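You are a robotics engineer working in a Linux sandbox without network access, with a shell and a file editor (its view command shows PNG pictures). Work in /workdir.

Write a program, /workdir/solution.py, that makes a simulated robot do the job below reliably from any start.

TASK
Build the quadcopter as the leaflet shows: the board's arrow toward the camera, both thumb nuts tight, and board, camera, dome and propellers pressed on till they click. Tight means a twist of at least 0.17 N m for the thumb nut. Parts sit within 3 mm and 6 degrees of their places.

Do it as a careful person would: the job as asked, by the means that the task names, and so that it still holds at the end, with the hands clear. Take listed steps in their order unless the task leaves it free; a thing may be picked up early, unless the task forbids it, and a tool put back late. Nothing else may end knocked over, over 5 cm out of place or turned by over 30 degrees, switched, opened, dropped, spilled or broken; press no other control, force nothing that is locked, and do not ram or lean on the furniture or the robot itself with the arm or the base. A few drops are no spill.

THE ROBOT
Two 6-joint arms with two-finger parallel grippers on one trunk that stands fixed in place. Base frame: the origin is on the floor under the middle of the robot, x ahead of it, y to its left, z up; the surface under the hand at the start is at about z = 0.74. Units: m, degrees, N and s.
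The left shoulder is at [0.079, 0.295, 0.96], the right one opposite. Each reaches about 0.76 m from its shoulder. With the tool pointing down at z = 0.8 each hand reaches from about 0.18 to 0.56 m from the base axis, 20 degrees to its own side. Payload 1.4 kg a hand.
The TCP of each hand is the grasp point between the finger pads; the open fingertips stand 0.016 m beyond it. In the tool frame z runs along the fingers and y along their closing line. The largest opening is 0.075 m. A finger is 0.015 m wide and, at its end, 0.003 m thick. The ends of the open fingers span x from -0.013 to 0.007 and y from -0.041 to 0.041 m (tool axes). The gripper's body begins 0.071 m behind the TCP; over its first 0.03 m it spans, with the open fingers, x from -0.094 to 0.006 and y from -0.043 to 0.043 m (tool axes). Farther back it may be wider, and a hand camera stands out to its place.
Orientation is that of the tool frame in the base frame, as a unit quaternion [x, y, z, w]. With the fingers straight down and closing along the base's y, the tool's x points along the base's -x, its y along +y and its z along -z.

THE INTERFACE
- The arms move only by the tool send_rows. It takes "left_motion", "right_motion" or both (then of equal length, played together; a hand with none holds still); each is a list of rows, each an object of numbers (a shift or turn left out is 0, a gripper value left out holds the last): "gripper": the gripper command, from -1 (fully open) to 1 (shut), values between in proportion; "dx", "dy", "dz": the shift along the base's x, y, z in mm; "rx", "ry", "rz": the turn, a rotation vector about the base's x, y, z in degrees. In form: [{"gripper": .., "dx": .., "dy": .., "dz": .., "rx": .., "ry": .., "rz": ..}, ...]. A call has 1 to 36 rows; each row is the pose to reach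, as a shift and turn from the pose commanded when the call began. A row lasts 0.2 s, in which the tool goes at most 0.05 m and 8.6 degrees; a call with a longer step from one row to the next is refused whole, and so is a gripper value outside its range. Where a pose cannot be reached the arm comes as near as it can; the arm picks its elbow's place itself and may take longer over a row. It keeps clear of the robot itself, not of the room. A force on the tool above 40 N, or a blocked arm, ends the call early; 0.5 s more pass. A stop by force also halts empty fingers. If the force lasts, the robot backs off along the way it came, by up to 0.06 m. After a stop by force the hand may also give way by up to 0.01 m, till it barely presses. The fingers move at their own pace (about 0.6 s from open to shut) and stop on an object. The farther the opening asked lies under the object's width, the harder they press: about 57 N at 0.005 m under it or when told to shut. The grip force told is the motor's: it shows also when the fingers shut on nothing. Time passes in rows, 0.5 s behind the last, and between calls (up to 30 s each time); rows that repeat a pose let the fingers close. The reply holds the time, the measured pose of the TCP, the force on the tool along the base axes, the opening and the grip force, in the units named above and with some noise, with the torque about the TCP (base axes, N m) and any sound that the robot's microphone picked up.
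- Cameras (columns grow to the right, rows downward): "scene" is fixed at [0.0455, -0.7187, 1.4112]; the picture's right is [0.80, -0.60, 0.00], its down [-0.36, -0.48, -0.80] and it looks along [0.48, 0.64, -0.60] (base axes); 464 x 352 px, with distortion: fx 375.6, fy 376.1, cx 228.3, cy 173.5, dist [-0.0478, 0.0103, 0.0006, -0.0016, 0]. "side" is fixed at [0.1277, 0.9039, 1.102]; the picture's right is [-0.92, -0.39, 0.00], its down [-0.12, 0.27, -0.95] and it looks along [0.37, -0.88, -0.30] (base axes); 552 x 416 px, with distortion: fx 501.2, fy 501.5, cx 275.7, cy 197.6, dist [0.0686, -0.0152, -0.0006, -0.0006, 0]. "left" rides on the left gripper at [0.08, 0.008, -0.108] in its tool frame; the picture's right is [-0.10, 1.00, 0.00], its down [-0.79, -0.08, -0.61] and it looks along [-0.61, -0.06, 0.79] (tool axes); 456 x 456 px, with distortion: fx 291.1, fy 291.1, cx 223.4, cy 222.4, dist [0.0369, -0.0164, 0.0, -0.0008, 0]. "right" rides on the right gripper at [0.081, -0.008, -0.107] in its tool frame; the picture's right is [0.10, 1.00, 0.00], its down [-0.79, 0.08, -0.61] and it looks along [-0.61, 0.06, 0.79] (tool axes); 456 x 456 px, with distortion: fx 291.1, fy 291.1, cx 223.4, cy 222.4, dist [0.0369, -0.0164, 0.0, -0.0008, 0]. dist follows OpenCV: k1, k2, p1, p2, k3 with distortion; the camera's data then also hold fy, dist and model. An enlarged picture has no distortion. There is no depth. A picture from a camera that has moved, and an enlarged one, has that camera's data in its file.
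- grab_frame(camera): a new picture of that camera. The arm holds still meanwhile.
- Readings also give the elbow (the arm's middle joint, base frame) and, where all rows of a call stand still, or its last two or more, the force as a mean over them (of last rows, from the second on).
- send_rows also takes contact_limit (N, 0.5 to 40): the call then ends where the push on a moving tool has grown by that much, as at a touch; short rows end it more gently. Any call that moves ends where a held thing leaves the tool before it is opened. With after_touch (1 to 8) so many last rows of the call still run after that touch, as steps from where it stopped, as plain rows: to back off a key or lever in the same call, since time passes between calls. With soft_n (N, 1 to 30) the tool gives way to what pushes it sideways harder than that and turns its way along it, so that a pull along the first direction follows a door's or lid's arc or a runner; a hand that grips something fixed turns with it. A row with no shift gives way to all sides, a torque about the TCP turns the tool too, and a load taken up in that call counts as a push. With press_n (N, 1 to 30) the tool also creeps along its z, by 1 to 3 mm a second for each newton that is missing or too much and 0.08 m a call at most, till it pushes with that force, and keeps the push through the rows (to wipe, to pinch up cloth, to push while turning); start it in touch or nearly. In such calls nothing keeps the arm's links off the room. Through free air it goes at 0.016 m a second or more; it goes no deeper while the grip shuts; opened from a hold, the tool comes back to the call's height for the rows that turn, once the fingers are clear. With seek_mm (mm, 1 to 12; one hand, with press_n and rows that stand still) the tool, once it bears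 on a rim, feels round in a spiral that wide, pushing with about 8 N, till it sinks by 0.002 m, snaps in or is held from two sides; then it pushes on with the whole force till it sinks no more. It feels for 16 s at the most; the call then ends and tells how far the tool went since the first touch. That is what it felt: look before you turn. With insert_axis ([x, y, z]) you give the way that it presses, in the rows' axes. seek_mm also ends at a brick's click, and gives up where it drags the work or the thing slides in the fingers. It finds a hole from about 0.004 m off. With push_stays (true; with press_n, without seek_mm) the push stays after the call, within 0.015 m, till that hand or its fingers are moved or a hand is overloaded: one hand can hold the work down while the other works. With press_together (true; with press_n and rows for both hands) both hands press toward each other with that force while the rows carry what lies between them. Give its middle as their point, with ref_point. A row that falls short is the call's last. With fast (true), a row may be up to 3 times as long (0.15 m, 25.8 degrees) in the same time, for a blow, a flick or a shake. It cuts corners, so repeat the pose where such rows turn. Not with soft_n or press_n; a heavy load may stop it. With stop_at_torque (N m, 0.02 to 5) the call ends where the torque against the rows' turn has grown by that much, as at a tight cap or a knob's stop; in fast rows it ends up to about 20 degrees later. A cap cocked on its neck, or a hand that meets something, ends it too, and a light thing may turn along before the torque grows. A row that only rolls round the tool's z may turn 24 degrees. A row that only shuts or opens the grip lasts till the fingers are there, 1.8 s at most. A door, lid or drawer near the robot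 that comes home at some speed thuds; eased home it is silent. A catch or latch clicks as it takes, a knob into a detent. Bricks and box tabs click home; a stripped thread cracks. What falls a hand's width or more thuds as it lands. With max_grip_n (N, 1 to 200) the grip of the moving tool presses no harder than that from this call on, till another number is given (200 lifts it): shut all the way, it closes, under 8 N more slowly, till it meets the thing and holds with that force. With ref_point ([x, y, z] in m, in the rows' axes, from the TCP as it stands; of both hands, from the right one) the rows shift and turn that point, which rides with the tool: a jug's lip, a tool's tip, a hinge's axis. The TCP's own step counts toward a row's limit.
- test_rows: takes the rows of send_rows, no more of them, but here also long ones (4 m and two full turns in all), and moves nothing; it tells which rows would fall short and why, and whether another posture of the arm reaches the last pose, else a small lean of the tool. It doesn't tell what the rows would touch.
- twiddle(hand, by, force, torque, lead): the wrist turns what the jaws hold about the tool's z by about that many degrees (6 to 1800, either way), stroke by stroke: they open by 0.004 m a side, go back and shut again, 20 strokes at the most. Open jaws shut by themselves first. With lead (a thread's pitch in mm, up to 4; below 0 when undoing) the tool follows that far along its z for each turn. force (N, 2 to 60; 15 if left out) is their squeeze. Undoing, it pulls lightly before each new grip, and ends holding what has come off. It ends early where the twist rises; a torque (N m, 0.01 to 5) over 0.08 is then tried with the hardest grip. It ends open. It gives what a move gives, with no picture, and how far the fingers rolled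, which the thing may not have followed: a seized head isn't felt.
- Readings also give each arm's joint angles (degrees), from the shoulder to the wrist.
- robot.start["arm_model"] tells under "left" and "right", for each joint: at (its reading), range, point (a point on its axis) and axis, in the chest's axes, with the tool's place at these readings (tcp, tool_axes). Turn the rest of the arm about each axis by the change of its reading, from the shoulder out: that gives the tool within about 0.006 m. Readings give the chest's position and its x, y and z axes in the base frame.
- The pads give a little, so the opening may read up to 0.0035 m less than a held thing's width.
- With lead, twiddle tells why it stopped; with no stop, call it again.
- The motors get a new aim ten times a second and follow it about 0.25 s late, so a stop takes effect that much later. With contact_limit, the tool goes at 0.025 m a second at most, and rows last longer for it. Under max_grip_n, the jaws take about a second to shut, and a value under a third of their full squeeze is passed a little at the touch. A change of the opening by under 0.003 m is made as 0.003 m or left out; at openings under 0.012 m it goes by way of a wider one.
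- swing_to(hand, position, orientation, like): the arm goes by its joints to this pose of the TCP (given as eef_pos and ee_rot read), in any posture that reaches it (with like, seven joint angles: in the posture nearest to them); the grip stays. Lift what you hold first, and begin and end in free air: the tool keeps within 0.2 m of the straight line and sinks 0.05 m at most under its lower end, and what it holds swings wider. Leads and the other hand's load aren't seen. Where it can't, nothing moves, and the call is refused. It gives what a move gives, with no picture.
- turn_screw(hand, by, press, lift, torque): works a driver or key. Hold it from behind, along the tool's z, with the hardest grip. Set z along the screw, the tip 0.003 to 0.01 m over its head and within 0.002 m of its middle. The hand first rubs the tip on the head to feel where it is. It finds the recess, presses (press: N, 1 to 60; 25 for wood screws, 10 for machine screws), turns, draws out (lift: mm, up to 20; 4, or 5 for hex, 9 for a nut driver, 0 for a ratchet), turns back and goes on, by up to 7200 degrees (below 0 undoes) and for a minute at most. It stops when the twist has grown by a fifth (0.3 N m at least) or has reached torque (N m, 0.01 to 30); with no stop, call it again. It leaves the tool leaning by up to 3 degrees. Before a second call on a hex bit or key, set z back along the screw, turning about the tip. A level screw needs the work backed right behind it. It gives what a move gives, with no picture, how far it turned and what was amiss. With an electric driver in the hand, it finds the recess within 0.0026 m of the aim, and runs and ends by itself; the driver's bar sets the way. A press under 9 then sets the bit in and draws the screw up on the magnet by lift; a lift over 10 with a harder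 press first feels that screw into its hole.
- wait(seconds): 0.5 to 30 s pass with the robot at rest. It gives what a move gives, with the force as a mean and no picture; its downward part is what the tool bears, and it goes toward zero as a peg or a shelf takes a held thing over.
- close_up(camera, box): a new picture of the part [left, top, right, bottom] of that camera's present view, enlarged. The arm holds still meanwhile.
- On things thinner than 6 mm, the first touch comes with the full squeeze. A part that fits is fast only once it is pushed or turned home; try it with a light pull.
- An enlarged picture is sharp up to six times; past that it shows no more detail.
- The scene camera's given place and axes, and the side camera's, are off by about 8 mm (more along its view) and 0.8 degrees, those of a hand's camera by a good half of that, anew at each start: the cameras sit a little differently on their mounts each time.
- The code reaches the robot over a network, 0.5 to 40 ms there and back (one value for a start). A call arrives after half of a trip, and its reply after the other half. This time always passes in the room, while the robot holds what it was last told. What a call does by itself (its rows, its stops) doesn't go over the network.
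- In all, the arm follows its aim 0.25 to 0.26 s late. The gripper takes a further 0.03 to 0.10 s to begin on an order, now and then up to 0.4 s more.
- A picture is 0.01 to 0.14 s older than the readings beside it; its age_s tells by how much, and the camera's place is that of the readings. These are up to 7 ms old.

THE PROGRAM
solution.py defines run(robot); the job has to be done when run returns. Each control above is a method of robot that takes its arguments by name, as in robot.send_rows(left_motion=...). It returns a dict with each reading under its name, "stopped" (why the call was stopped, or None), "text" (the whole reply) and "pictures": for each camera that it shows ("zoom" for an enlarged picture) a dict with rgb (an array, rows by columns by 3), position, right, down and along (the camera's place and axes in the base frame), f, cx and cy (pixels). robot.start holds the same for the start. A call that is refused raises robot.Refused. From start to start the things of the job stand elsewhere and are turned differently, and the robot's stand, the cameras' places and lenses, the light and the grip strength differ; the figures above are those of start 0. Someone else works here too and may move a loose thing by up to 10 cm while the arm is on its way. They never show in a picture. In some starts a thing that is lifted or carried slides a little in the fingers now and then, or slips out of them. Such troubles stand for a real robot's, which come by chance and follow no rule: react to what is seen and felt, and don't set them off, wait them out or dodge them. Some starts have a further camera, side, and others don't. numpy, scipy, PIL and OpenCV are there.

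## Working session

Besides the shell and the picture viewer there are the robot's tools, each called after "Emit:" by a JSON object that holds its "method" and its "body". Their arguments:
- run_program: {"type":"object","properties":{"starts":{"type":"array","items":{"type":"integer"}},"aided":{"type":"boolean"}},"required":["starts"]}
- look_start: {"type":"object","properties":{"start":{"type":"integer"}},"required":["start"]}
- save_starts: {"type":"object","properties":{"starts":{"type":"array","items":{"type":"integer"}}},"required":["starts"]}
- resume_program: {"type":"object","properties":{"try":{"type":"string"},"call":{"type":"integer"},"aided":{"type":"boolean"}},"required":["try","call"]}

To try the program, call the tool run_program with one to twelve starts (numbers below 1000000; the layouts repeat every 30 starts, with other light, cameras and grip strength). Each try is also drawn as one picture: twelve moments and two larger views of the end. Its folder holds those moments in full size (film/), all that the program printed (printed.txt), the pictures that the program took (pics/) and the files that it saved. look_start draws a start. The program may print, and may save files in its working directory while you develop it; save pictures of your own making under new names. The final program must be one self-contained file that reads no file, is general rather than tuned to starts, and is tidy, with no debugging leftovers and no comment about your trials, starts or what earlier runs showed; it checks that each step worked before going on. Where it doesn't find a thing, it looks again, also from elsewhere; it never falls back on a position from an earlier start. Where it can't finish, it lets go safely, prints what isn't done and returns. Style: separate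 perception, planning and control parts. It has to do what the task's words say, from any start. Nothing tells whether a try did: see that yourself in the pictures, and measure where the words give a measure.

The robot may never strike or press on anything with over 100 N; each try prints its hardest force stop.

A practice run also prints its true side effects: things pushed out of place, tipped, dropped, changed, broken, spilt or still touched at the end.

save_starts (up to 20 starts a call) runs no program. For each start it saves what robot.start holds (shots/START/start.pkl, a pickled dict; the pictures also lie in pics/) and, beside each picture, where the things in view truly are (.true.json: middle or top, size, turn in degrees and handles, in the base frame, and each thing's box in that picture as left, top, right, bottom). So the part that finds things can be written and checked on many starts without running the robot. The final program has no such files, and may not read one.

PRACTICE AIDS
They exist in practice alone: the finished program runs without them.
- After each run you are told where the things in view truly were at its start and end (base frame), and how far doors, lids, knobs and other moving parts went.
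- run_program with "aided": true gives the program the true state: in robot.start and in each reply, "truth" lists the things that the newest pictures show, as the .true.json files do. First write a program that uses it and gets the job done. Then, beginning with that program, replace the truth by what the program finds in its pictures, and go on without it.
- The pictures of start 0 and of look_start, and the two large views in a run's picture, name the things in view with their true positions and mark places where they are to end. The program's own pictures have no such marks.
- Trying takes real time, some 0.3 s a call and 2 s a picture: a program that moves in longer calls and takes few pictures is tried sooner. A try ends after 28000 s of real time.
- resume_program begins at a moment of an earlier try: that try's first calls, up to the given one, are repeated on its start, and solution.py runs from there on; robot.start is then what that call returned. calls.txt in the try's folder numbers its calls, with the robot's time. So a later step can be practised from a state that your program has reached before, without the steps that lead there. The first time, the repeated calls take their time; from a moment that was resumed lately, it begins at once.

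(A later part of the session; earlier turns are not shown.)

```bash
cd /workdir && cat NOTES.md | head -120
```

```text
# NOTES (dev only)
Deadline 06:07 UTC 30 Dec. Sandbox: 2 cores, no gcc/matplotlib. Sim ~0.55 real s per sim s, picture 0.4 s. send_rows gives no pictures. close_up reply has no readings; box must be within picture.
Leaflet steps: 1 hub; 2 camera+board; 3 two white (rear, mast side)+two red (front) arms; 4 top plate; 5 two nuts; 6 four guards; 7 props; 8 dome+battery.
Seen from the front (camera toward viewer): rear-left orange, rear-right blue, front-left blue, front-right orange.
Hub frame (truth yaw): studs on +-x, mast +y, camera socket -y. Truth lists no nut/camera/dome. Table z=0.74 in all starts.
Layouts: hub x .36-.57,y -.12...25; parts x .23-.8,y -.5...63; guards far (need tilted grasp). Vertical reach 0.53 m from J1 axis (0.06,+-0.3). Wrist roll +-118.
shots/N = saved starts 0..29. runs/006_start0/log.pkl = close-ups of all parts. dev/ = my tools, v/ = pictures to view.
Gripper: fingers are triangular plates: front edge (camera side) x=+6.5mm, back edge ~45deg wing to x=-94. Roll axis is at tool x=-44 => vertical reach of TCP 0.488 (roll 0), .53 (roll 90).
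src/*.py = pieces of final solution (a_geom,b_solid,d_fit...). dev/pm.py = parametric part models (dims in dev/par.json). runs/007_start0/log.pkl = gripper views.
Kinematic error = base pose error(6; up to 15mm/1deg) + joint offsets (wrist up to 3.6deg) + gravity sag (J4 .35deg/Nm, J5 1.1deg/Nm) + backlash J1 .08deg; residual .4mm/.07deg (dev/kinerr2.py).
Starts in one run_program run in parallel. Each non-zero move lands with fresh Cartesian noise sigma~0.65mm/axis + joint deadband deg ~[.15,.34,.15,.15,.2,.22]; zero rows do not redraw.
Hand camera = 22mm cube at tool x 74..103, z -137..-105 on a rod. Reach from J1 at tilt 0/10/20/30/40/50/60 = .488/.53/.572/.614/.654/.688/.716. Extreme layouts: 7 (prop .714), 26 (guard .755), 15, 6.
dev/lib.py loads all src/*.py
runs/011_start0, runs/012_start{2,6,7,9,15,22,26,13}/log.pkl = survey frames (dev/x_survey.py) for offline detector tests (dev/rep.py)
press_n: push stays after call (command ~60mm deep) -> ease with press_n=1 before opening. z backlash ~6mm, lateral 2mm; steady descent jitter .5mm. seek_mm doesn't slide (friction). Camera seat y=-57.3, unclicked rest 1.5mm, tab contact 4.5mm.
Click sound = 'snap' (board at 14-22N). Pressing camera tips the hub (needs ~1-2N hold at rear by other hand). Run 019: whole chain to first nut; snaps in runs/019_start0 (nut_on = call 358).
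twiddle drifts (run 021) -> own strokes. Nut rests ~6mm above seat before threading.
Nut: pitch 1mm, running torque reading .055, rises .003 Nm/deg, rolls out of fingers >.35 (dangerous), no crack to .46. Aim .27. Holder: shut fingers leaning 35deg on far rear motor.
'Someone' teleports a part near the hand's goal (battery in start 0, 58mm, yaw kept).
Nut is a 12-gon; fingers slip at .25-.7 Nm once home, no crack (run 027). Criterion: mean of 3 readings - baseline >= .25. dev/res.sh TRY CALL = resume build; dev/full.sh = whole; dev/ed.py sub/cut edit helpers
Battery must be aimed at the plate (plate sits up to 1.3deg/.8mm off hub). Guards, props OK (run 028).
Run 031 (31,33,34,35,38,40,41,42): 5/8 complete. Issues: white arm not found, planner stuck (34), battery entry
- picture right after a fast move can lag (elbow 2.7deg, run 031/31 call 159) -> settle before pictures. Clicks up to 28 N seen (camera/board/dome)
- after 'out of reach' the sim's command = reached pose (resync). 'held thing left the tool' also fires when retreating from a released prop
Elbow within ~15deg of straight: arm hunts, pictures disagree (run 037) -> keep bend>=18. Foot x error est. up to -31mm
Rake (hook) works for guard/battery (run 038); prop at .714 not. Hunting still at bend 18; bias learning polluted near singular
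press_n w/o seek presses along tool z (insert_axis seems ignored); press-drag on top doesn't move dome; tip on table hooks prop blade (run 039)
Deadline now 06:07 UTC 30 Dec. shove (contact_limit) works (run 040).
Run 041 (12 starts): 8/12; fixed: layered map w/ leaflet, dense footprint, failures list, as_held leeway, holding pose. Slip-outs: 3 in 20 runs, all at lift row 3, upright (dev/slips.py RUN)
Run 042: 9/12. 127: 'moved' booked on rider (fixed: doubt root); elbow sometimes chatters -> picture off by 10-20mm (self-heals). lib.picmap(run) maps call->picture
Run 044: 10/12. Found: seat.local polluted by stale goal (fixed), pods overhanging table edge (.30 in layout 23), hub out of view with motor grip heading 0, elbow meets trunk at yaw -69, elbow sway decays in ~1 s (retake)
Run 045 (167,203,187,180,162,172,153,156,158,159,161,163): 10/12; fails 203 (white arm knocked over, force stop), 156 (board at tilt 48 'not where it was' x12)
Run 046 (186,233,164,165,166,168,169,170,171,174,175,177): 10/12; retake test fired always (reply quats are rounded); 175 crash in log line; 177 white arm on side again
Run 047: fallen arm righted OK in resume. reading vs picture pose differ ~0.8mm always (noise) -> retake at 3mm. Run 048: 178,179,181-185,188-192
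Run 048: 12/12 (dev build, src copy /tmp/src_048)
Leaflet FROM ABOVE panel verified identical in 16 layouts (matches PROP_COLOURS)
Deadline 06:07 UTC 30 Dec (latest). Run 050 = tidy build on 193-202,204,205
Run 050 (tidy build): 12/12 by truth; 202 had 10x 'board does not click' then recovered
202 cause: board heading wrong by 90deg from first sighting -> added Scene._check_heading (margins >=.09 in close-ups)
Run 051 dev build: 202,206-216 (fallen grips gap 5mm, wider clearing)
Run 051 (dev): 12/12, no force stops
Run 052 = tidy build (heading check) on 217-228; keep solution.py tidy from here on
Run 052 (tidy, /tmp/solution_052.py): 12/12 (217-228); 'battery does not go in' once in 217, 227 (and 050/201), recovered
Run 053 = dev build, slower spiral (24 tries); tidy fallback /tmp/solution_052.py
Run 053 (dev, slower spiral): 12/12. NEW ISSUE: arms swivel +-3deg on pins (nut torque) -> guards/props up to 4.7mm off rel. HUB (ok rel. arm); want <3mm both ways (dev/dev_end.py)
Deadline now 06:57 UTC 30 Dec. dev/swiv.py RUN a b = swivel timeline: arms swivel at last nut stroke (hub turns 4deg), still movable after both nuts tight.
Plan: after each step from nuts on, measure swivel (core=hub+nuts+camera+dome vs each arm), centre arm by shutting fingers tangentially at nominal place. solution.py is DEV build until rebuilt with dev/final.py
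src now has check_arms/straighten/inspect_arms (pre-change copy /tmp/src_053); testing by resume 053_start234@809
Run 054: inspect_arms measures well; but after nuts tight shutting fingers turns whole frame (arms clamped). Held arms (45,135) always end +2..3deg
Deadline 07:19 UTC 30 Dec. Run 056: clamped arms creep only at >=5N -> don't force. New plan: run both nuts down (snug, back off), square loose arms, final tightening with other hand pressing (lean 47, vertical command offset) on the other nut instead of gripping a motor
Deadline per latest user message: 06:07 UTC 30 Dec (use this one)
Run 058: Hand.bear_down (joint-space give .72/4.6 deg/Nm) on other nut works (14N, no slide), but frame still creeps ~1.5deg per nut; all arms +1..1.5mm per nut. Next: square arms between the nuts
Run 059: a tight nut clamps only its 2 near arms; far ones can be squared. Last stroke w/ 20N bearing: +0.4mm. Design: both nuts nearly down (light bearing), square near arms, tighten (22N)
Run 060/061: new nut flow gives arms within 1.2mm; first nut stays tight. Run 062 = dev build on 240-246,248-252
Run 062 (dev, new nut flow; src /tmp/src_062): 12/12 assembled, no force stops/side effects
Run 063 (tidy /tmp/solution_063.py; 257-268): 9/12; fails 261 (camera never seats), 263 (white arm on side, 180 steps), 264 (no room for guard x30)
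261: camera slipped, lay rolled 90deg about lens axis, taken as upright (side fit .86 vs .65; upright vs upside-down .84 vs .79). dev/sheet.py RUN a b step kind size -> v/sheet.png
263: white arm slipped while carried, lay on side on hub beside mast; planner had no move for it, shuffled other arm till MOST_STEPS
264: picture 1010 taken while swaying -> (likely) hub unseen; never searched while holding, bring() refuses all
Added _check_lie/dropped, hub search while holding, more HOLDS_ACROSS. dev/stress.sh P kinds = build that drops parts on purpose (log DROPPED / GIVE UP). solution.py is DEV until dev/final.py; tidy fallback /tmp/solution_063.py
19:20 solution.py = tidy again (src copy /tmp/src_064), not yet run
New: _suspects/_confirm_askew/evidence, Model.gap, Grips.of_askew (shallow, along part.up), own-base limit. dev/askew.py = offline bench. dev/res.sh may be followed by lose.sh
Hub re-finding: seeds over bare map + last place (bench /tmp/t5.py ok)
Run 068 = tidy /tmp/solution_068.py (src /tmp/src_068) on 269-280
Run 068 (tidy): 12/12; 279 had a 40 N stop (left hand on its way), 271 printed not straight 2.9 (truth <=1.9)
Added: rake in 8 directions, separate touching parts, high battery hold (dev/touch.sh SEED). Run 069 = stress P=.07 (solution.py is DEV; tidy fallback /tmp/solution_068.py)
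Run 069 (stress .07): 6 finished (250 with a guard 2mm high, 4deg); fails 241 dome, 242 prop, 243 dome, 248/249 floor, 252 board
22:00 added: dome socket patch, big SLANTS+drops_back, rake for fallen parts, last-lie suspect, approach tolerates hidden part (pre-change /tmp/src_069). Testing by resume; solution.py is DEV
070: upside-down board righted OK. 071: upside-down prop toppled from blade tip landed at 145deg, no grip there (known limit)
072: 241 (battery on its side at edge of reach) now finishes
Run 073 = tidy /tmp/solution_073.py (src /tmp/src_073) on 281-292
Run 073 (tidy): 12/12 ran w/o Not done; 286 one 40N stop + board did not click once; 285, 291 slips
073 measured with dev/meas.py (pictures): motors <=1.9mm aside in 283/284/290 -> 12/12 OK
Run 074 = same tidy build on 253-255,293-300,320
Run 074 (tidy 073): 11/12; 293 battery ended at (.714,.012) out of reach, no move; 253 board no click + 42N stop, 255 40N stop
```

View /workdir/v/ends.png

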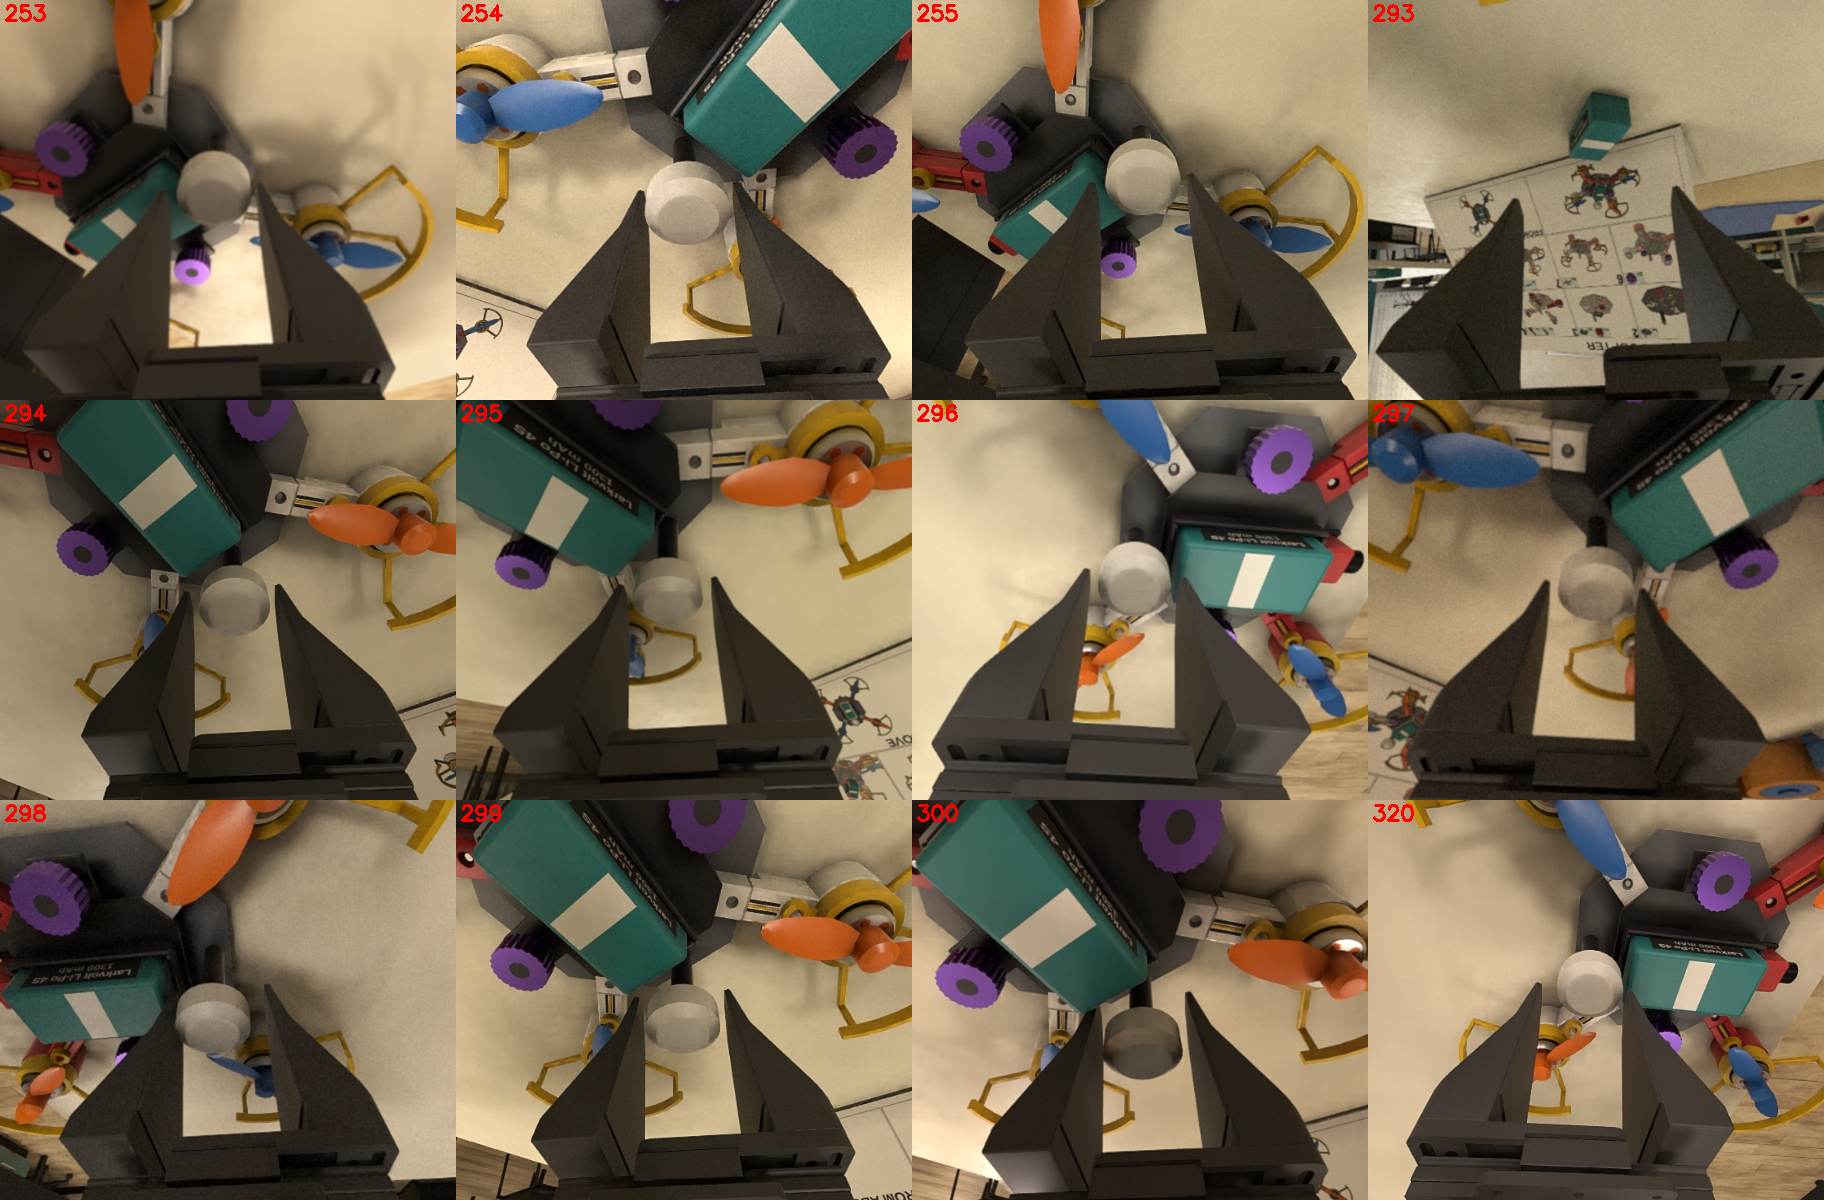

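```bash
cd /workdir && cat src/h_plan.py
```

```text
# ======================================================================================
# Planning: grips, room for the gripper, and places on the table
# ======================================================================================

# How high over its seat a part first meets its fit, and how high it rests until it is fastened (mm).
FITS = {'camera': (4.5, 1.5), 'board': (4.5, 1.3), 'arm': (11, 0), 'plate': (18.3, 0.5), 'nut': (14.3, 6),
        'guard': (19.5, 0), 'prop': (8, 1.5), 'battery': (13, 0), 'dome': (7, 1.5)}
CLICKING = ('camera', 'board', 'prop', 'dome')


class Seat:
    """A place that the leaflet shows for a part: a pose on the hub, or on the part in another seat."""

    def __init__(self, base, kind, colour, x=0.0, y=0.0, z=0.0, yaw=0.0):
        self.base, self.kind, self.colour = base, kind, colour
        self.local = place(yaw=yaw) @ place(x * MM, y * MM, z * MM)
        self.entry, self.rest = np.array(FITS[kind]) * MM
        self.part, self.done = None, False

    def __str__(self):
        return f'{self.colour} {self.kind}'

    @property
    def parent(self):
        return self.base.part if isinstance(self.base, Seat) else self.base

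    @property
    def T(self):
        return self.parent.T @ self.local

    @property
    def off(self):
        """How far its part is believed to lie off it, along its own axes."""
        return (inv(self.local) @ self.part.local)[:3, 3]

    def poses(self):
        """All poses of a part that fill this seat."""
        return [self.T @ place(yaw=yaw) for yaw in range(0, 360, PERIODS.get(self.kind, 360) or 30)]

    def turn_like(self, goal):
        """Of the poses that fill this seat, settles on the one that is turned most like a goal."""
        self.local = inv(self.parent.T) @ min(self.poses(), key=lambda T: abs(wrap(yaw_of(inv(T) @ goal))))

    def is_filled(self, off):
        """Whether a part that lies off this seat by a twist is in it, fastened or not."""
        turned = abs(off[5]) if PERIODS.get(self.kind, 360) and self.kind != 'prop' else 0
        return (length(off[:2]) < 2.5 * MM and off[2] < 2 * MM + (0 if self.done else self.rest)
                and max(length(off[3:5]), turned) < 5 * DEG)


def leaflet(hub):
    """The seats, step by step. The hub's camera is toward its -y, and the board's arrow toward the board's -y."""
    arms = {yaw: Seat(hub, 'arm', colour, REACH, yaw=yaw) for yaw, colour in ARM_COLOURS.items()}
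    plate = Seat(hub, 'plate', 'black', 0, 0, BEAM)
    return [[Seat(hub, 'camera', 'red', 0, SOCKET_AT, DECK)], [Seat(hub, 'board', 'green', 0, 0, DECK)],
            list(arms.values()),
            [plate],
            [Seat(hub, 'nut', 'purple', side * STUD, 0, PLATE) for side in (-1, 1)],
            [Seat(arm, 'guard', 'yellow', 0, 0, BEAM) for arm in arms.values()],
            [Seat(arm, 'prop', PROP_COLOURS[yaw], 0, 0, MOTOR) for yaw, arm in arms.items()],
            [Seat(plate, 'battery', 'teal', 0, 0, PLATE - BEAM)], [Seat(hub, 'dome', 'white', 0, MAST_AT, MAST)]]


ANY = tuple(range(0, 360, 15))
TILTS = (-10, 0, 8, 16, 24, 32, 40, 48)
# Where a part may be pinched: the middle and the fingertips' height (mm), the width (mm), the headings, and a cost.
HOLDS = {
    'hub': [((0, MAST_AT, 30), 11.8, ANY, 0)],
    'camera': [((0, 0, 8), 22, (90, 270), 0), ((0, -5.5, 6), 29, (0, 180), 3)],
    'board': [((0, 0, 6.2), 36, (0, 90, 180, 270), 0)],
    'arm': [((-52, 0, 13), 16, (0, 180), 0), ((0, 0, 26.5), 27.9, ANY, 0.5)],
    'plate': [((0, 0, 7), 44.2, (90, 270), 0)],
    'nut': [((0, 0, 9), 24.6, ANY, 0)],
    'guard': [((0, 0, 2.5), 39.2, ANY, 0), ((0, 0, 6.5), 39.2, ANY, 1.5)],
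    'prop': [((0, 0, 3), 15, ANY, 0), ((0, 0, 9.8), 15, ANY, 3)],
    'battery': [((0, 0, 15), 36.7, (90, 270), 0), ((0, 0, 22), 36.7, (90, 270), 3)],
    'dome': [((0, 0, 2.5), 34.1, ANY, 0)],
}
# Where a part that lies on its side may also be pinched between its top and its bottom: the middle and the width (mm).
HOLDS_ACROSS = {
    'arm': [((-40, 0, 12.2), 24.4), ((-69, 0, 16.75), 13.5), ((0, -11.5, 21.5), 43), ((0, 11.5, 21.5), 43)],
    'battery': [((x, y, 15), 30) for x in (-13, 13) for y in (-20, 0, 20)], 'camera': [((0, 0, 12), 24)],
    'nut': [((0, 0, 10.5), 21)], 'prop': [((0, 0, 8), 16)], 'dome': [((0, 0, 8), 16)], 'board': [((0, 0, 6), 12)],
}
# The turns of the tool (degrees) with which a part may be set down on an edge, to drop onto its base when let go.
SLANTS = [(0, pitch, 0) for pitch in (0, -6, 6, -12, 12, -20, 20, -30, 30, -45, 45, -60, 60, -70, 70, -78, 78)]
SLANTS += [(-35, 0, 0), (35, 0, 0)]
PINCH = np.array([1, 0, 10]) * MM
FINGERTIP = np.array([(6.8, 0, 15), (5.1, 0, 16), (-3.3, 0, 16), (-5.4, 0, 15)]) * MM
# The room left beside each finger when taking a part, and when letting it go.
TAKE_GAP, LEAVE_GAP = 6 * MM, 4 * MM
NUT_OPENING = 0.036


def gripper_points():
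    """Points along the edges of the shut gripper and of its camera, and how each moves with the opening."""
    camera, rails = box(74, 103, -20, 20, -137, -105, 'black'), box(-94, 7, -52, 52, -71, -58, 'black')
    model = Model([Solid(solid.rings, solid.colour) for solid in gripper_solids(0) + [camera, rails]])
    points, slides = [], []
    for a, b in model.edges[:, :2]:
        solid = np.searchsorted(model.first_corner, a, side='right') - 1
        hull, ends = model.hulls(model.corners)[solid], model.corners[[a, b]]
        finger, count = abs(hull[:, 1].mean()) > 0.5 * MM and np.ptp(hull[:, 1]) < 30 * MM, length(ends[1] - ends[0])
        points.append(np.linspace(*ends, int(count / (4 * MM if ends[0, 2] > -30 * MM else 10 * MM)) + 2))
        slides.append(np.full(len(points[-1]), np.sign(hull[:, 1].mean()) / 2 if finger else 0.0))
    points, slides = np.vstack(points), np.concatenate(slides)
    keep = np.unique(np.c_[np.rint(points / (2 * MM)), slides], axis=0, return_index=True)[1]
    return points[keep], np.outer(slides[keep], (0, 1, 0))


GRIPPER_POINTS, GRIPPER_SLIDES = gripper_points()


def gripper_cloud(tools, openings):
    """The gripper's points at each of many tool poses."""
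    points = GRIPPER_POINTS + GRIPPER_SLIDES * np.reshape(openings, (-1, 1, 1))
    return points @ tools[:, :3, :3].transpose(0, 2, 1) + tools[:, None, :3, 3]


def holding_down(hand, spot=None):
    """The pose on the hub at which a hand's shut fingertips hold it down, leaning out of the other hand's way.

    Unless another spot is given, they stand on the deck, across from the camera's socket.
    """
    spot = np.array([-22 * hand.side, MAST_AT, DECK]) * MM if spot is None else spot
    return pose(rz(90 - 10 * hand.side) @ rx(-47 * hand.side) @ DOWN, spot) @ place(z=-16 * MM)


class Relief:
    """The heights of some bodies on a grid: what is met by anything that comes straight down."""

    def __init__(self, bodies, corner, size, cell, floor):
        self.corner, self.cell = np.array(corner[:2]), cell
        self.heights = np.full([int(s / cell) for s in size], floor, np.float32)
        hulls = [hull for model, T in bodies for hull in model.hulls(apply(T, model.corners))]
        for hull in sorted(hulls, key=lambda h: h[:, 2].max()):
            cells = np.rint((hull[:, :2] - self.corner)[:, ::-1] / cell * 16).astype(np.int32)
            cv2.fillConvexPoly(self.heights, cv2.convexHull(cells), float(hull[:, 2].max()), shift=4)

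    @classmethod
    def of_table(cls, bodies):
        return cls(bodies, GRID[0, 0], np.array(GRID.shape[:2]) * CELL + 1e-6, CELL / 2, TABLE - 3 * MM)

    @classmethod
    def of_model(cls, model, lie):
        return cls([(model, lie)], (-0.12, -0.12), (0.24, 0.24), 0.5 * MM, -1.0)

    def grown(self, by):
        wider = copy.copy(self)
        wider.heights = cv2.dilate(self.heights, disc(round(by / self.cell)))
        return wider

    def under(self, points):
        cells = np.rint((points[..., :2] - self.corner) / self.cell).astype(int)
        return self.heights[tuple(np.clip(cells[..., k], 0, self.heights.shape[k] - 1) for k in (0, 1))]

    def clearance(self, clouds):
        return (clouds[..., 2] - self.under(clouds)).min(axis=-1)


def steepness(tools):
    """The whole degrees by which each tool points away from straight down."""
    return np.rint(np.degrees(np.arccos(np.clip(-tools[:, 2, 2], -1, 1))))


def levelled(up):
    """The least turn that makes a direction the vertical."""
    axis = np.cross(up, (0, 0, 1))
    return pose(turn(axis / np.sinc(math.asin(length(axis)) / math.pi)))


def drops_back(model, lie, poses):
    """Whether a model that is let go on its lowest corner, in each of some poses, topples toward a lie."""
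    ups, middle = poses[:, 2, :3], (model.corners.min(axis=0) + model.corners.max(axis=0)) / 2
    levers = middle - model.corners[np.argmin(ups @ model.corners.T, axis=1)]
    return np.sum(unit(levers) * unit(ups * (ups @ lie[2, :3])[:, None] - lie[2, :3]), axis=1) > 0.08


def upright_holds(kind):
    """Tool poses on a part that stands upright, with their widths and costs."""
    for (point, width, headings, cost), tilt in itertools.product(HOLDS[kind], TILTS):
        for heading in headings:
            R = aimed((0, 0, 0), heading, tilt)[:3, :3]
            offset = np.r_[(R @ PINCH)[:2], (FINGERTIP @ R[2]).min()]
            yield pose(R, np.array(point) * MM - offset), width * MM, cost + (tilt < 0)


def fallen_holds(kind):
    """Tool poses on a part from all round, with their widths and costs."""
    pinches = [(place(*np.add(point, (0, 0, up)) * MM, heading), width, cost)
               for point, width, headings, cost in HOLDS[kind] for heading in headings for up in (4, 8)]
    pinches += [(pose(rx(side), np.array(point) * MM), width, 0)
                for point, width in HOLDS_ACROSS.get(kind, ()) for side in (-90, 90)]
    for (T, width, cost), pitch in itertools.product(pinches, range(0, 360, 10)):
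        yield T @ pose(ry(pitch)) @ pose(None, -PINCH), width * MM, cost


class Grips:
    """Ways to hold a part: the tool's poses in its frame on taking it and on leaving it, the widths and the costs."""

    def __init__(self, model, picks, widths, costs, tools=None):
        self.model, self.picks, self.widths, self.costs = model, np.array(picks), np.array(widths), np.array(costs)
        self.tools = self.picks if tools is None else tools

    @classmethod
    def of_loose(cls, part, holds, lie, least_gap=3 * MM, up=(0, 0, 1)):
        """Those holds at which the open fingers come down past the part itself when it lies so, given its way up."""
        lie, grips = pose(lie[:3, :3]), cls(part.model, *zip(*holds))
        grips = grips.only(steepness(lie @ grips.picks) < 55)
        grips.costs = grips.costs + steepness(lie @ grips.picks) / 12
        lie = levelled(up) @ lie
        own = Relief.of_model(part.model, lie).grown(1.5 * MM)
        return grips.only(np.all([own.clearance(gripper_cloud(lie @ grips.picks, grips.widths + 2 * gap)) > 1 * MM
                                  for gap in (least_gap, TAKE_GAP)], axis=0))

    @classmethod
    def of_askew(cls, part, room):
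        """The grips on a part that lies askew, raised as far as the things round it ask, if both fingers still bite."""
        grips = cls.of_loose(part, fallen_holds(part.kind), part.T, 5 * MM, part.up)
        tools, lie = part.T @ grips.picks, levelled(part.up) @ pose(part.T[:3, :3])
        clouds = gripper_cloud(tools, grips.widths + 2 * TAKE_GAP)
        clearances = [room.margins[0].clearance(clouds + back * MM * part.up) for back in (0, 12, 24, 36)]
        lifts = np.maximum(3 * MM - np.min(clearances, axis=0), 0) / part.up[2]
        tools[:, :3, 3] += np.outer(lifts, part.up)
        grips = cls(part.model, inv(part.T) @ tools, grips.widths, grips.costs + lifts / (2 * MM))
        own, clouds = Relief.of_model(part.model, lie), gripper_cloud(lie @ grips.picks, grips.widths - 3 * MM)
        bites = np.min([-own.clearance(clouds[:, GRIPPER_SLIDES[:, 1] * side > 0]) for side in (-1, 1)], axis=0)
        return grips.only((lifts < 2 * MM) | (lifts < 12 * MM) & (bites > 4 * MM))

    @classmethod
    def of_held(cls, part):
        return cls(part.model, [inv(part.local)], [part.parent.opening], [0.0])

    def only(self, keep):
        return Grips(self.model, self.picks[keep], self.widths[keep], self.costs[keep], self.tools[keep])

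    def slanted(self, lie):
        """These grips at each slant that keeps the gripper over the table while it leaves the part to lie so.

        The nearer to upright the part is let go the better: a thin one that is set on its side drops on, not back.
        """
        lie, n = pose(lie[:3, :3]), len(self.picks)
        grips, floor = self.only(np.tile(np.arange(n), len(SLANTS))), apply(lie, self.model.corners)[:, 2].min()
        tools = lie @ grips.picks @ np.repeat([pose(turn(np.array(slant) * DEG)) for slant in SLANTS], n, axis=0)
        poses = tools @ np.linalg.inv(grips.picks)
        tools[:, 2, 3] += floor - (poses[:, 2, :3] @ self.model.corners.T).min(axis=1) - poses[:, 2, 3]
        grips.tools = inv(lie) @ tools
        slants, tilts = np.repeat(np.linalg.norm(SLANTS, axis=1), n), 180 - steepness(poses)
        grips.costs = grips.costs + slants / 12 + tilts / 4 + steepness(tools) / 24
        settles = (slants < 36) | drops_back(self.model, lie, poses)
        grips = grips.only((steepness(tools) < 65) & (tilts < 98) & settles)
        clouds = gripper_cloud(lie @ grips.tools, grips.widths + 2 * LEAVE_GAP)
        return grips.only(clouds[..., 2].min(axis=1) > floor - 3 * MM)


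class Room:
    """Rates tool poses by the arm's reach and by how near the gripper comes to things.

    A move that is under way is judged more leniently than one that is being chosen.
    """

    def __init__(self, bodies, unknown, under_way=False):
        self.relief, self.unknown = Relief.of_table(bodies), unknown
        self.margins = [self.relief.grown(by * MM) for by in (2, 6, 10)]
        self.least_gap, self.least_margin = (-0.5 * MM, -2.5) if under_way else (2 * MM, 0)

    def costs(self, hand, tools, openings):
        """The cost of coming straight down to each pose; infinite where that can't be done."""
        tools, openings = tools.reshape(-1, 4, 4), np.broadcast_to(openings, tools.shape[:-2]).ravel()
        margin = np.minimum(hand.gauge.margin(tools), hand.gauge.margin(raised(tools, 0.07)))
        costs, within = np.full(len(tools), np.inf), np.nonzero(margin > self.least_margin)[0]
        clouds = gripper_cloud(tools[within], openings[within])
        tight = [relief.clearance(clouds) < self.least_gap for relief in self.margins]
        trunk = np.any((clouds[..., 0] < 0.15) & (np.abs(clouds[..., 1]) < 0.2)
                       | (np.linalg.norm(clouds[..., :2] - hand.linkage.foot[:2], axis=2) < 0.1), axis=1)
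        unknown = np.mean(clouds[..., 2] < self.unknown.under(clouds), axis=1)
        roll = np.abs(hand.linkage.solve(tools[within])[:, 5])
        costs[within] = np.where(tight[0] | trunk, np.inf, 2.5 * tight[1] + tight[2] + 8 * np.sqrt(unknown)
< truncated lines 279-409 >
...rue), move.width + 2 * TAKE_GAP - 2 * MM
        return np.isfinite(room.costs(move.hand, (move.part.T @ move.tool)[None], opening)[0])

    def can_leave(self, move, goal):
        """Suits a move to how its part now lies in the fingers, and tells whether there is room at the goal."""
        room = self.room(move.part)
        held = self._takes(room, move.part, None if move.seat else goal)[0]
        costs = held.costs + room.costs(move.hand, goal @ held.tools, held.widths + 2 * LEAVE_GAP - 2 * MM)
        if not np.isfinite(costs).any():
            return False
        move.tool = held.tools[np.argmin(costs)]
        return not self.blockers(move.part, goal)

    def blockers(self, part, goal):
        """The loose parts that lie where a part is to go."""
        needed = Relief.of_table([(part.model, goal)]).grown(4 * MM)
        return [other for other in self.in_zone(needed) if other is not part]

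    def under_holder(self, move):
        """The loose parts that are in the way of the other hand when it holds the hub down for a move."""
        holder = next(hand for hand in self.scene.hands if hand is not move.hand)
        cloud = gripper_cloud((self.scene.hub.T @ holding_down(holder))[None], 0)
        return [part for part in self.scene.those('loose') if part.kind not in ('hub', 'camera')
                and Relief.of_table([(part.model, part.T)]).grown(10 * MM).clearance(cloud)[0] < 6 * MM]

    def centring(self, arm):
        """The best grip that shuts on a mounted arm's motor from both sides of the arm; or None."""
        grips, room = self.grips['arm'], self.room(arm)
        grips = grips.only((np.abs(grips.tools[:, 1, 1]) > 0.99) & (grips.widths > 0.025))
        return cheapest(Move(cost, hand, arm, tool, width, arm.T) for hand in self.scene.hands for cost, tool, width
                        in zip(grips.costs + room.costs(hand, arm.T @ grips.tools, grips.widths + 2 * TAKE_GAP),
                               grips.tools, grips.widths))

    def pushing(self, part):
        """The best way to set the shut fingertips on top of a part; or None."""
        top = (0, 0, part.model.corners[:, 2].max())
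        tools = np.array([aimed(top, heading) @ place(-PINCH[0], 0, -16 * MM) for heading in ANY])
        room = self.room(part)
        return cheapest(Move(cost, hand, part, tool, 0, part.T) for hand in self.scene.hands
                        for cost, tool in zip(room.costs(hand, part.T @ tools, 0), tools))

    def onward(self, hand, seats):
        """Where to go with a part that is still held after a setback: on to its place if it can, else aside."""
        part, hub, move = hand.held, self.scene.hub, None
        hand.balks += 1
        if hand.balks < 3:
            move = (self.direct(hub, [self.site], 50) if part is hub else
                    self._seating([(seat, part) for seat in seats if str(seat) == str(part) and not seat.part], 26))
        return move or self.aside(part)

    def clear(self, parts, lane=None):
        """A move that sets one of some parts aside, and not into a lane; or None."""
        return next(filter(None, (self.aside(part, lane=lane) for part in parts)), None)

    def rake(self, part, swings=(0,)):
        """The best stroke of the shut fingertips that brings a part to where it can be gripped; or None.

        It goes toward the arm's foot, or at one of some angles to that way.
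        """
        room, grips, moves = self.room(part), self._grips(part), []
        anyhow = {hand: grips.costs for hand in self.scene.hands}
        for hand, swing in itertools.product(self.scene.hands, swings):
            heading = math.degrees(math.atan2(*(part.middle - hand.linkage.foot)[1::-1]))
            toward, best = -rz(heading + swing)[:, 0], {}
            found = [hook for hook in hooks(part, heading, toward) if hand.gauge.margin(hook[0]) > 0]
            costs = room.costs(hand, np.array([tool for tool, _, _ in found]), 0) if found else []
            for (tool, spot, own_cost), cost in zip(found, costs):
                key = tuple(np.rint(spot[:2] / 0.01))
                cost += own_cost + self._shunned(hand, part, inv(part.T) @ tool)
                if cost < best.get(key, (np.inf,))[0]:
                    best[key] = cost, tool, spot
            for cost, tool, spot in best.values():
                for count, T in zip(range(1, 10), slide(part, spot, 0.01 * toward)):
                    stroke, corners = (0.01 * count + 0.007) * toward, apply(T, part.model.corners)
                    if (room.relief.under(corners).max() > TABLE or abs(yaw_of(T @ inv(part.T))) > 40
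                            or swing and self.unknown.under(corners).max() > TABLE
                            or np.isinf(room.costs(hand, pose(None, stroke) @ tool, 0)[0])):
                        break
                    later = (0.1 * count + 4 * (room.margins[1].under(corners).max() > TABLE)
                             + self._cheapest(room, T @ grips.tools, grips.widths + 2 * TAKE_GAP, anyhow)[0])
                    moves.append(Move(cost + later, hand, part, inv(part.T) @ tool, 0, T, stroke))
        return cheapest(moves)

    def uncover(self, part):
        """A move toward getting at a part that can't be gripped: it clears the way to it, or rakes it free."""
        offset = min((hand.linkage.foot - part.middle for hand in self.scene.hands), key=length)
        extent = (-110, 130, -110, 110) if part.fallen else (-50, 190, -65, 65)
        lane = Relief.of_table([(Model([box(*extent, 0, 90, 'grey')]),
                                 place(*part.middle[:2], TABLE, math.degrees(math.atan2(offset[1], offset[0]))))])
        others = sorted((other for other in self.in_zone(lane) if other is not part),
                        key=lambda other: length(other.middle - part.middle))
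        tools = raised(part.T @ self._grips(part).tools, 0.07)
        if not len(tools):
            return self.clear(others, lane)
        if max(hand.gauge.margin(tools).max() for hand in self.scene.hands) > 3:
            return self.clear(others, lane) or self.rake(part, range(0, 360, 45))
        return self.rake(part) or self.clear(others, lane)

    def site_move(self):
        """The next move toward having the hub on its site."""
        hub = self.scene.hub
        return (self.clear(self.in_zone(self.zone(self.site, 95))) or self.direct(hub, [self.site], 24)
                or self.direct(hub, [self.site], 48) or self.clear(self.in_zone(self.zone(self.site)))
                or self.aside(hub, [self.site], 48) or self.uncover(hub))

    def next_move(self, seats):
        """The best move that fills one of the seats, or else one that prepares for it; None if there is neither."""
        hub, site = self.scene.hub, self.site if self.site is not None else self.choose_site()
        loose = [part for part in self.scene.those('loose') if part is not hub]
        move = (self.clear([part for part in loose if part.askew])
                or cheapest(self.aside(part) for part in loose if self.blockers(part, part.T)))
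        if move:
            return move
        off_site = length(hub.T[:2, 3] - site[:2, 3]) > 0.015 or abs(wrap(yaw_of(inv(site) @ hub.T))) > 8
        if not self.scene.those('mounted', 'arm') and (off_site or self.overhang(hub.T, 6) > self.overhang(site, 12)):
            return self.site_move()
        self.site = hub.T
        pairs = [(seat, part) for seat in seats for part in self.scene.those('loose', seat.kind, seat.colour)
                 if not self.blockers(part, seat.T)]
        in_the_way = self.in_zone(self.zone(self.scene.hub.T))
        if seats[0].kind not in ('camera', 'board'):
            far = self.cut_off()
            move = (self.clear([part for part in in_the_way if part.kind != seats[0].kind] + far)
                    or next(filter(None, map(self.uncover, far)), None))
            if move:
                return move
        for steepest in (16, 24):
            move = self._seating(pairs, steepest)
            if move:
                return move.part.kind == 'camera' and self.clear(self.under_holder(move)) or move
            for part in in_the_way + [part for _, part in pairs]:
                goals = [T for seat, same in pairs if same is part for T in seat.poses()[:4]]
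                move = self.aside(part, goals, steepest)
                if move:
                    return move
        return next(filter(None, map(self.uncover, dict.fromkeys([part for _, part in pairs] + in_the_way))), None)

    def _seating(self, pairs, steepest):
        """The best move of a part straight into a seat, among some pairs of a seat and a part; or None."""
        moves = []
        for seat, part in pairs:
            move = None if self.blockers(part, seat.T) else self.direct(part, seat.poses(), steepest, seat.parent)
            if move:
                move.seat = seat
                moves.append(move)
        return cheapest(moves)

    def zone(self, site, radius=None):
        """A relief of the room that the quadcopter needs at a site; with a radius, of that for the hub alone."""
        solids = [prism(circle(0, 0, radius or 105), 0, 90, 'grey')]
        if radius is None:
            solids += [prism(circle(REACH, 0, 72), 0, 90, 'grey').turned(yaw) for yaw in ARM_COLOURS]
        return Relief.of_table([(Model(solids), site)])

    def in_zone(self, zone):
        return [part for part in self.scene.those('loose') if part.kind != 'hub'
                and zone.under(apply(part.T, part.model.corners)).max() > TABLE]

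    def overhang(self, site, radius):
        """The share of some circles (mm) round the motors that is not over the bare table with the hub at a site."""
        rims = [(x * MM, y * MM, 0) for motor in circle(0, 0, REACH, 4, 45) for x, y in circle(*motor, radius, 12)]
        return np.mean(self.unknown.under(apply(site, rims)) > TABLE)

    def choose_site(self):
        """A place for the hub, near the robot with its mast away from it, for which little must be cleared.

        The arms rest on the pods under their motors, so these have to stand on the table.
        """
        def cost(site):
            return (len(self.in_zone(self.zone(site))) + len(self.in_zone(self.zone(site, 95))) + 20 * abs(site[1, 3])
                    + (site[0, 3] / 0.355) ** 10 + 300 * self.overhang(site, 14) + 10 * self.overhang(site, 25))

        self.site = min((place(x, y, TABLE, -90) for x in np.arange(0.355, 0.43, 0.01)
                         for y in (-0.04, -0.02, 0, 0.02, 0.04)), key=cost)
        return self.site

    def aside(self, part, goals=(), steepest=0, lane=None):
        """The best move of a part to a free place off the site, from which it can then go on to one of the goals.

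        A fallen part is stood up there if that can be done, and else laid on a side from which it can be done next.
        """
        room, grips, hands = self.room(part), self.grips[part.kind], self.scene.hands
        onward = {hand: grips.costs for hand in hands}
        if len(goals) and not part.fallen:
            costs = np.where(steepness(grips.tools) <= steepest, grips.costs, np.inf)
            onward = {hand: costs + np.min([room.costs(hand, goal @ grips.tools, grips.widths + 2 * LEAVE_GAP)
                                            for goal in goals], axis=0) for hand in hands}
        move = self._lay(room, part, part.lies[0], lane, grips, onward)
        for lie in part.lies[1:-1] if part.fallen or part.state == 'held' else ():
            if move is None:
                grips = Grips.of_loose(part, fallen_holds(part.kind), lie).slanted(part.lies[0])
                move = self._lay(room, part, lie, lane, grips, {hand: grips.costs for hand in hands})
        return move

    def _places(self, room, part, lie, lane):
        """The poses in which a part may lie free of other things, the best first, and their costs."""
        taken = (room.relief.heights > TABLE) | (self.zone(self.site).heights > TABLE)
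        taken |= cv2.resize(self.unknown.heights, taken.shape[::-1], interpolation=cv2.INTER_NEAREST) > TABLE
        if lane is not None:
            taken |= lane.heights > TABLE
        space = copy.copy(room.relief)
        space.heights = cv2.distanceTransform((~taken).astype(np.uint8), cv2.DIST_L2, 3) * space.cell
        yaws = range(0, 360, 30 if part.period or part.fallen or part.state == 'held' else 360)
        points = itertools.product(np.arange(0.23, 0.6, 0.02), np.arange(-0.54, 0.55, 0.02))
        spots = np.reshape([place(x, y, TABLE, yaw) for x, y in points if space.under(np.array([x, y])) > 0.02
                            for yaw in yaws], (-1, 4, 4))
        covered = footprint(part, lie) @ spots[:, :2, :2].transpose(0, 2, 1) + spots[:, None, :2, 3]
        gaps = space.under(covered).min(axis=1)
        costs = 60 * np.maximum(0.035 - gaps, 0) + 2 * np.linalg.norm(spots[:, :2, 3] - part.T[:2, 3], axis=1)
        for failure in self.failures:
            costs += 4 * (np.linalg.norm(spots[:, :2, 3] - failure.goal[:2, 3], axis=1) < 0.03)
        order = np.array([k for k in np.argsort(costs) if gaps[k] > 0.008], int)
        return spots[order] @ lie, costs[order]

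    def _lay(self, room, part, lie, lane, grips, onward):
        """The best move of a part to a free place, given the grips for taking it again and their later costs."""
        later = room if part.kind == 'hub' else self.room(part, more=[(FINISHED, self.site)])
        (held, takes), (spots, crowding) = self._takes(room, part, lie), self._places(room, part, lie, lane)
        reached, best = np.zeros(len(spots), bool), None
        for hand, costs in takes.items():
            for k in [k for k in np.argsort(costs)[:24] if np.isfinite(costs[k])]:
                reached |= hand.gauge.margin(spots @ held.tools[k]) > 5
        for index in np.nonzero(reached)[0][:400] if len(grips.picks) else ():
            cost, hand, k = self._cheapest(room, spots[index] @ held.tools, held.widths + 2 * LEAVE_GAP, takes)
            cost += crowding[index]
            if cost < (best.cost if best else np.inf):
                cost += self._cheapest(later, spots[index] @ grips.picks, grips.widths + 2 * TAKE_GAP, onward)[0]
                if cost < (best.cost if best else np.inf):
                    best = Move(cost, hand, part, held.picks[k], held.widths[k], spots[index])
        return best

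    @staticmethod
    def _cheapest(room, tools, openings, other_costs):
        """The least cost of some tool poses, given what each costs elsewhere, with its hand and its index."""
        options = []
        for hand, before in other_costs.items():
            ks = np.argsort(np.where(hand.gauge.margin(tools) > 0, before, np.inf))[:8]
            total = before[ks] + room.costs(hand, tools[ks], openings[ks])
            options.append((total.min(), hand, ks[np.argmin(total)]))
        return min(options, key=lambda option: option[0])
```

```bash
cd /workdir && sed -n 279,412p src/h_plan.py
```

```text
                                 + 0.15 * np.maximum(12 - margin[within], 0) + (roll / 110) ** 2)
        return costs


class Move:
    """Which hand takes which part with which grip, and the pose that it brings it to.

    A move with a seat mounts the part there; one with a stroke rakes it over the table by that shift of the hand.
    """

    def __init__(self, cost, hand, part, tool, width, goal, stroke=None):
        self.cost, self.hand, self.part, self.tool, self.width, self.goal = cost, hand, part, tool, width, goal
        self.seat, self.stroke = None, stroke


def cheapest(moves):
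    """The least costly of some moves, leaving out those that can't be made; or None."""
    return min((move for move in moves if move and np.isfinite(move.cost)), key=lambda move: move.cost, default=None)


def footprint(part, lie):
    """Points that cover the outline of a part from above when it lies so."""
    own = Relief.of_model(part.model, lie)
    return np.unique(np.rint((np.argwhere(own.heights > 0) * own.cell + own.corner) / (4 * MM)), axis=0) * 4 * MM


def hooks(part, heading, toward):
    """Poses at which the shut fingertips stand behind an edge of a part, the spots that they catch, and a cost."""
    own = Relief.of_table([(part.model, part.T)])
    own.heights = np.maximum(own.heights, TABLE + 0.5 * MM)
    near, far, fingers = own.grown(2 * MM), own.grown(4 * MM), GRIPPER_POINTS[GRIPPER_POINTS[:, 2] > -40 * MM]
    steps, across = np.arange(-0.08, 0.08, 0.004), np.cross(toward, (0, 0, 1))
    shifts = np.array([pose(None, (x, y, 0)) for x in steps for y in steps])
    for roll, tilt in itertools.product((0, 90, -90), (0, 12, 24, 32, 40, 46, 52, 58)):
        tools = shifts @ aimed(part.middle, heading, tilt) @ place(yaw=roll)
        tools[:, 2, 3] += 1 * MM - far.clearance(fingers @ tools[0, :3, :3].T + tools[:, None, :3, 3])
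        drawn = fingers @ tools[0, :3, :3].T + tools[:, None, :3, 3] + 0.018 * toward
        depths = -np.max([near.clearance(drawn + aside * MM * across) for aside in (-10, -5, 0, 5, 10)], axis=0)
        for k in np.nonzero(depths > 3 * MM)[0]:
            spot = drawn[k, np.argmax(near.under(drawn[k]) - drawn[k, :, 2])]
            yield tools[k], spot, tilt / 12 + 400 * max(8 * MM - depths[k], 0) + 100 * (drawn[k, :, 2].min() - TABLE)


def slide(part, spot, step):
    """The poses that a part takes on the table while a spot of it is drawn along, step by step."""
    T, lie = place(*part.T[:2, 3], TABLE), pose(part.T[:3, :3], (0, 0, part.T[2, 3] - TABLE))
    local, corners = apply(inv(T), spot), apply(lie, part.model.corners)[:, :2]
    for count in itertools.count(1):
        lever = T[:2, :2] @ (local[:2] - corners.mean(axis=0))
        yaw = (lever[0] * step[1] - lever[1] * step[0]) / (corners.var(axis=0).sum() + lever @ lever)
        T = place(*(spot + count * step)[:2], TABLE, yaw_of(T) + yaw / DEG) @ place(*-local[:2])
        yield T @ lie


# The rough shape of the finished quadcopter.
FINISHED = Model([prism(circle(0, 0, 75), 0, 65, 'grey'),
                  *[prism(circle(REACH, 0, 60), 0, 57, 'grey').turned(yaw) for yaw in ARM_COLOURS]])


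class Planner:
    """Chooses the moves that fill the seats, and those that make way for them; it shuns what has failed before."""

    def __init__(self, scene):
        self.scene, self.site, self.failures = scene, None, []
        self.grips = {kind: Grips.of_loose(part, upright_holds(kind), np.eye(4))
                      for kind, part in {part.kind: part for part in scene.parts}.items()}
        # Wherever the table is not known to be bare, a thing may stand on it.
        self.unknown = Relief([], GRID[0, 0], np.array(GRID.shape[:2]) * CELL + 1e-6, CELL, 0)
        self.unknown.heights[~scene.bare] = TABLE + 0.13

    def room(self, without, under_way=False, more=()):
        """The room among all parts but one, and more bodies."""
        parts = [p for p in self.scene.parts if p.root.state == 'loose' and not (p is without or p.rides_on(without))]
        bodies = [(p.model, p.T) for p in parts] + list(more)
        return Room(bodies, self.unknown, under_way or without.state == 'held')

    def cut_off(self):
        """The loose parts that would be out of the hands' reach behind the finished quadcopter, the nearest first."""
        room, parts = Room([(FINISHED, self.site)], self.unknown), []
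        for part in sorted(self.scene.those('loose'), key=lambda part: part.T[0, 3]):
            if part.T[0, 3] > self.site[0, 3] + 0.1 and part.kind != 'hub':
                if min(costs.min() for costs in self._takes(room, part)[1].values()) > 15:
                    parts.append(part)
        return parts

    def _grips(self, part):
        """The grips on a loose part, were it to lie as it does on a free table."""
        if part.fallen:
            return Grips.of_loose(part, fallen_holds(part.kind), part.T, 5 * MM, part.up)
        return self.grips[part.kind]

    def _takes(self, room, part, lie=None):
        """The grips that a part may be held with, to be seated or else to be left in a lie, and each hand's costs."""
        if part.state == 'held':
            grips = Grips.of_held(part) if lie is None else Grips.of_held(part).slanted(lie)
            return grips, {part.parent: grips.costs}
        grips = self.grips[part.kind]
        if part.askew and lie is not None:
            grips = Grips.of_askew(part, room).slanted(lie)
        return grips, {hand: grips.costs + room.costs(hand, part.T @ grips.picks, grips.widths + 2 * TAKE_GAP)
                       + self._shunned(hand, part, grips.picks) for hand in self.scene.hands}

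    def _shunned(self, hand, part, tools):
        """The cost of tool poses on a part for being like those with which a hand has failed there."""
        return sum(1.5 * (np.sum(tools[..., :3, :3] * failure.tool[:3, :3], axis=(-2, -1)) > 2.97)
                   for failure in self.failures if failure.part is part and failure.hand is hand)

    def direct(self, part, goals, steepest, watched=None):
        """The best move of a part to any of some poses, with the tool tilted by no more than steepest; or None.

        A part that is to be watched on the way should lie neither beyond the hand's camera nor behind the fingers.
        """
        room, best = self.room(part), None
        grips, hands = self._takes(room, part)
        for hand, takes in hands.items():
            usable = np.nonzero(np.isfinite(takes) & (steepness(grips.tools) <= steepest))[0]
            usable = usable[np.argsort(takes[usable])[:60]]
            for goal in goals if len(usable) else ():
                tools = goal @ grips.tools[usable]
                costs = takes[usable] + room.costs(hand, tools, grips.widths[usable] + 2 * LEAVE_GAP)
                if watched:
                    ahead = np.sum((watched.T[:3, 3] - tools[:, :3, 3]) * tools[:, :3, 0], axis=1)
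                    costs += np.maximum(np.where(ahead > 0, 150, 30) * (np.abs(ahead) - 0.07), 0)
                k = usable[np.argmin(costs)]
                if costs.min() < (best.cost if best else np.inf):
                    best = Move(costs.min(), hand, part, grips.tools[k], grips.widths[k], goal)
        return best

    def can_take(self, move):
        """Whether the hand of a move can still come down on its part."""
        room, opening = self.room(move.part, under_way=True), move.width + 2 * TAKE_GAP - 2 * MM
        return np.isfinite(room.costs(move.hand, (move.part.T @ move.tool)[None], opening)[0])

    def can_leave(self, move, goal):
```

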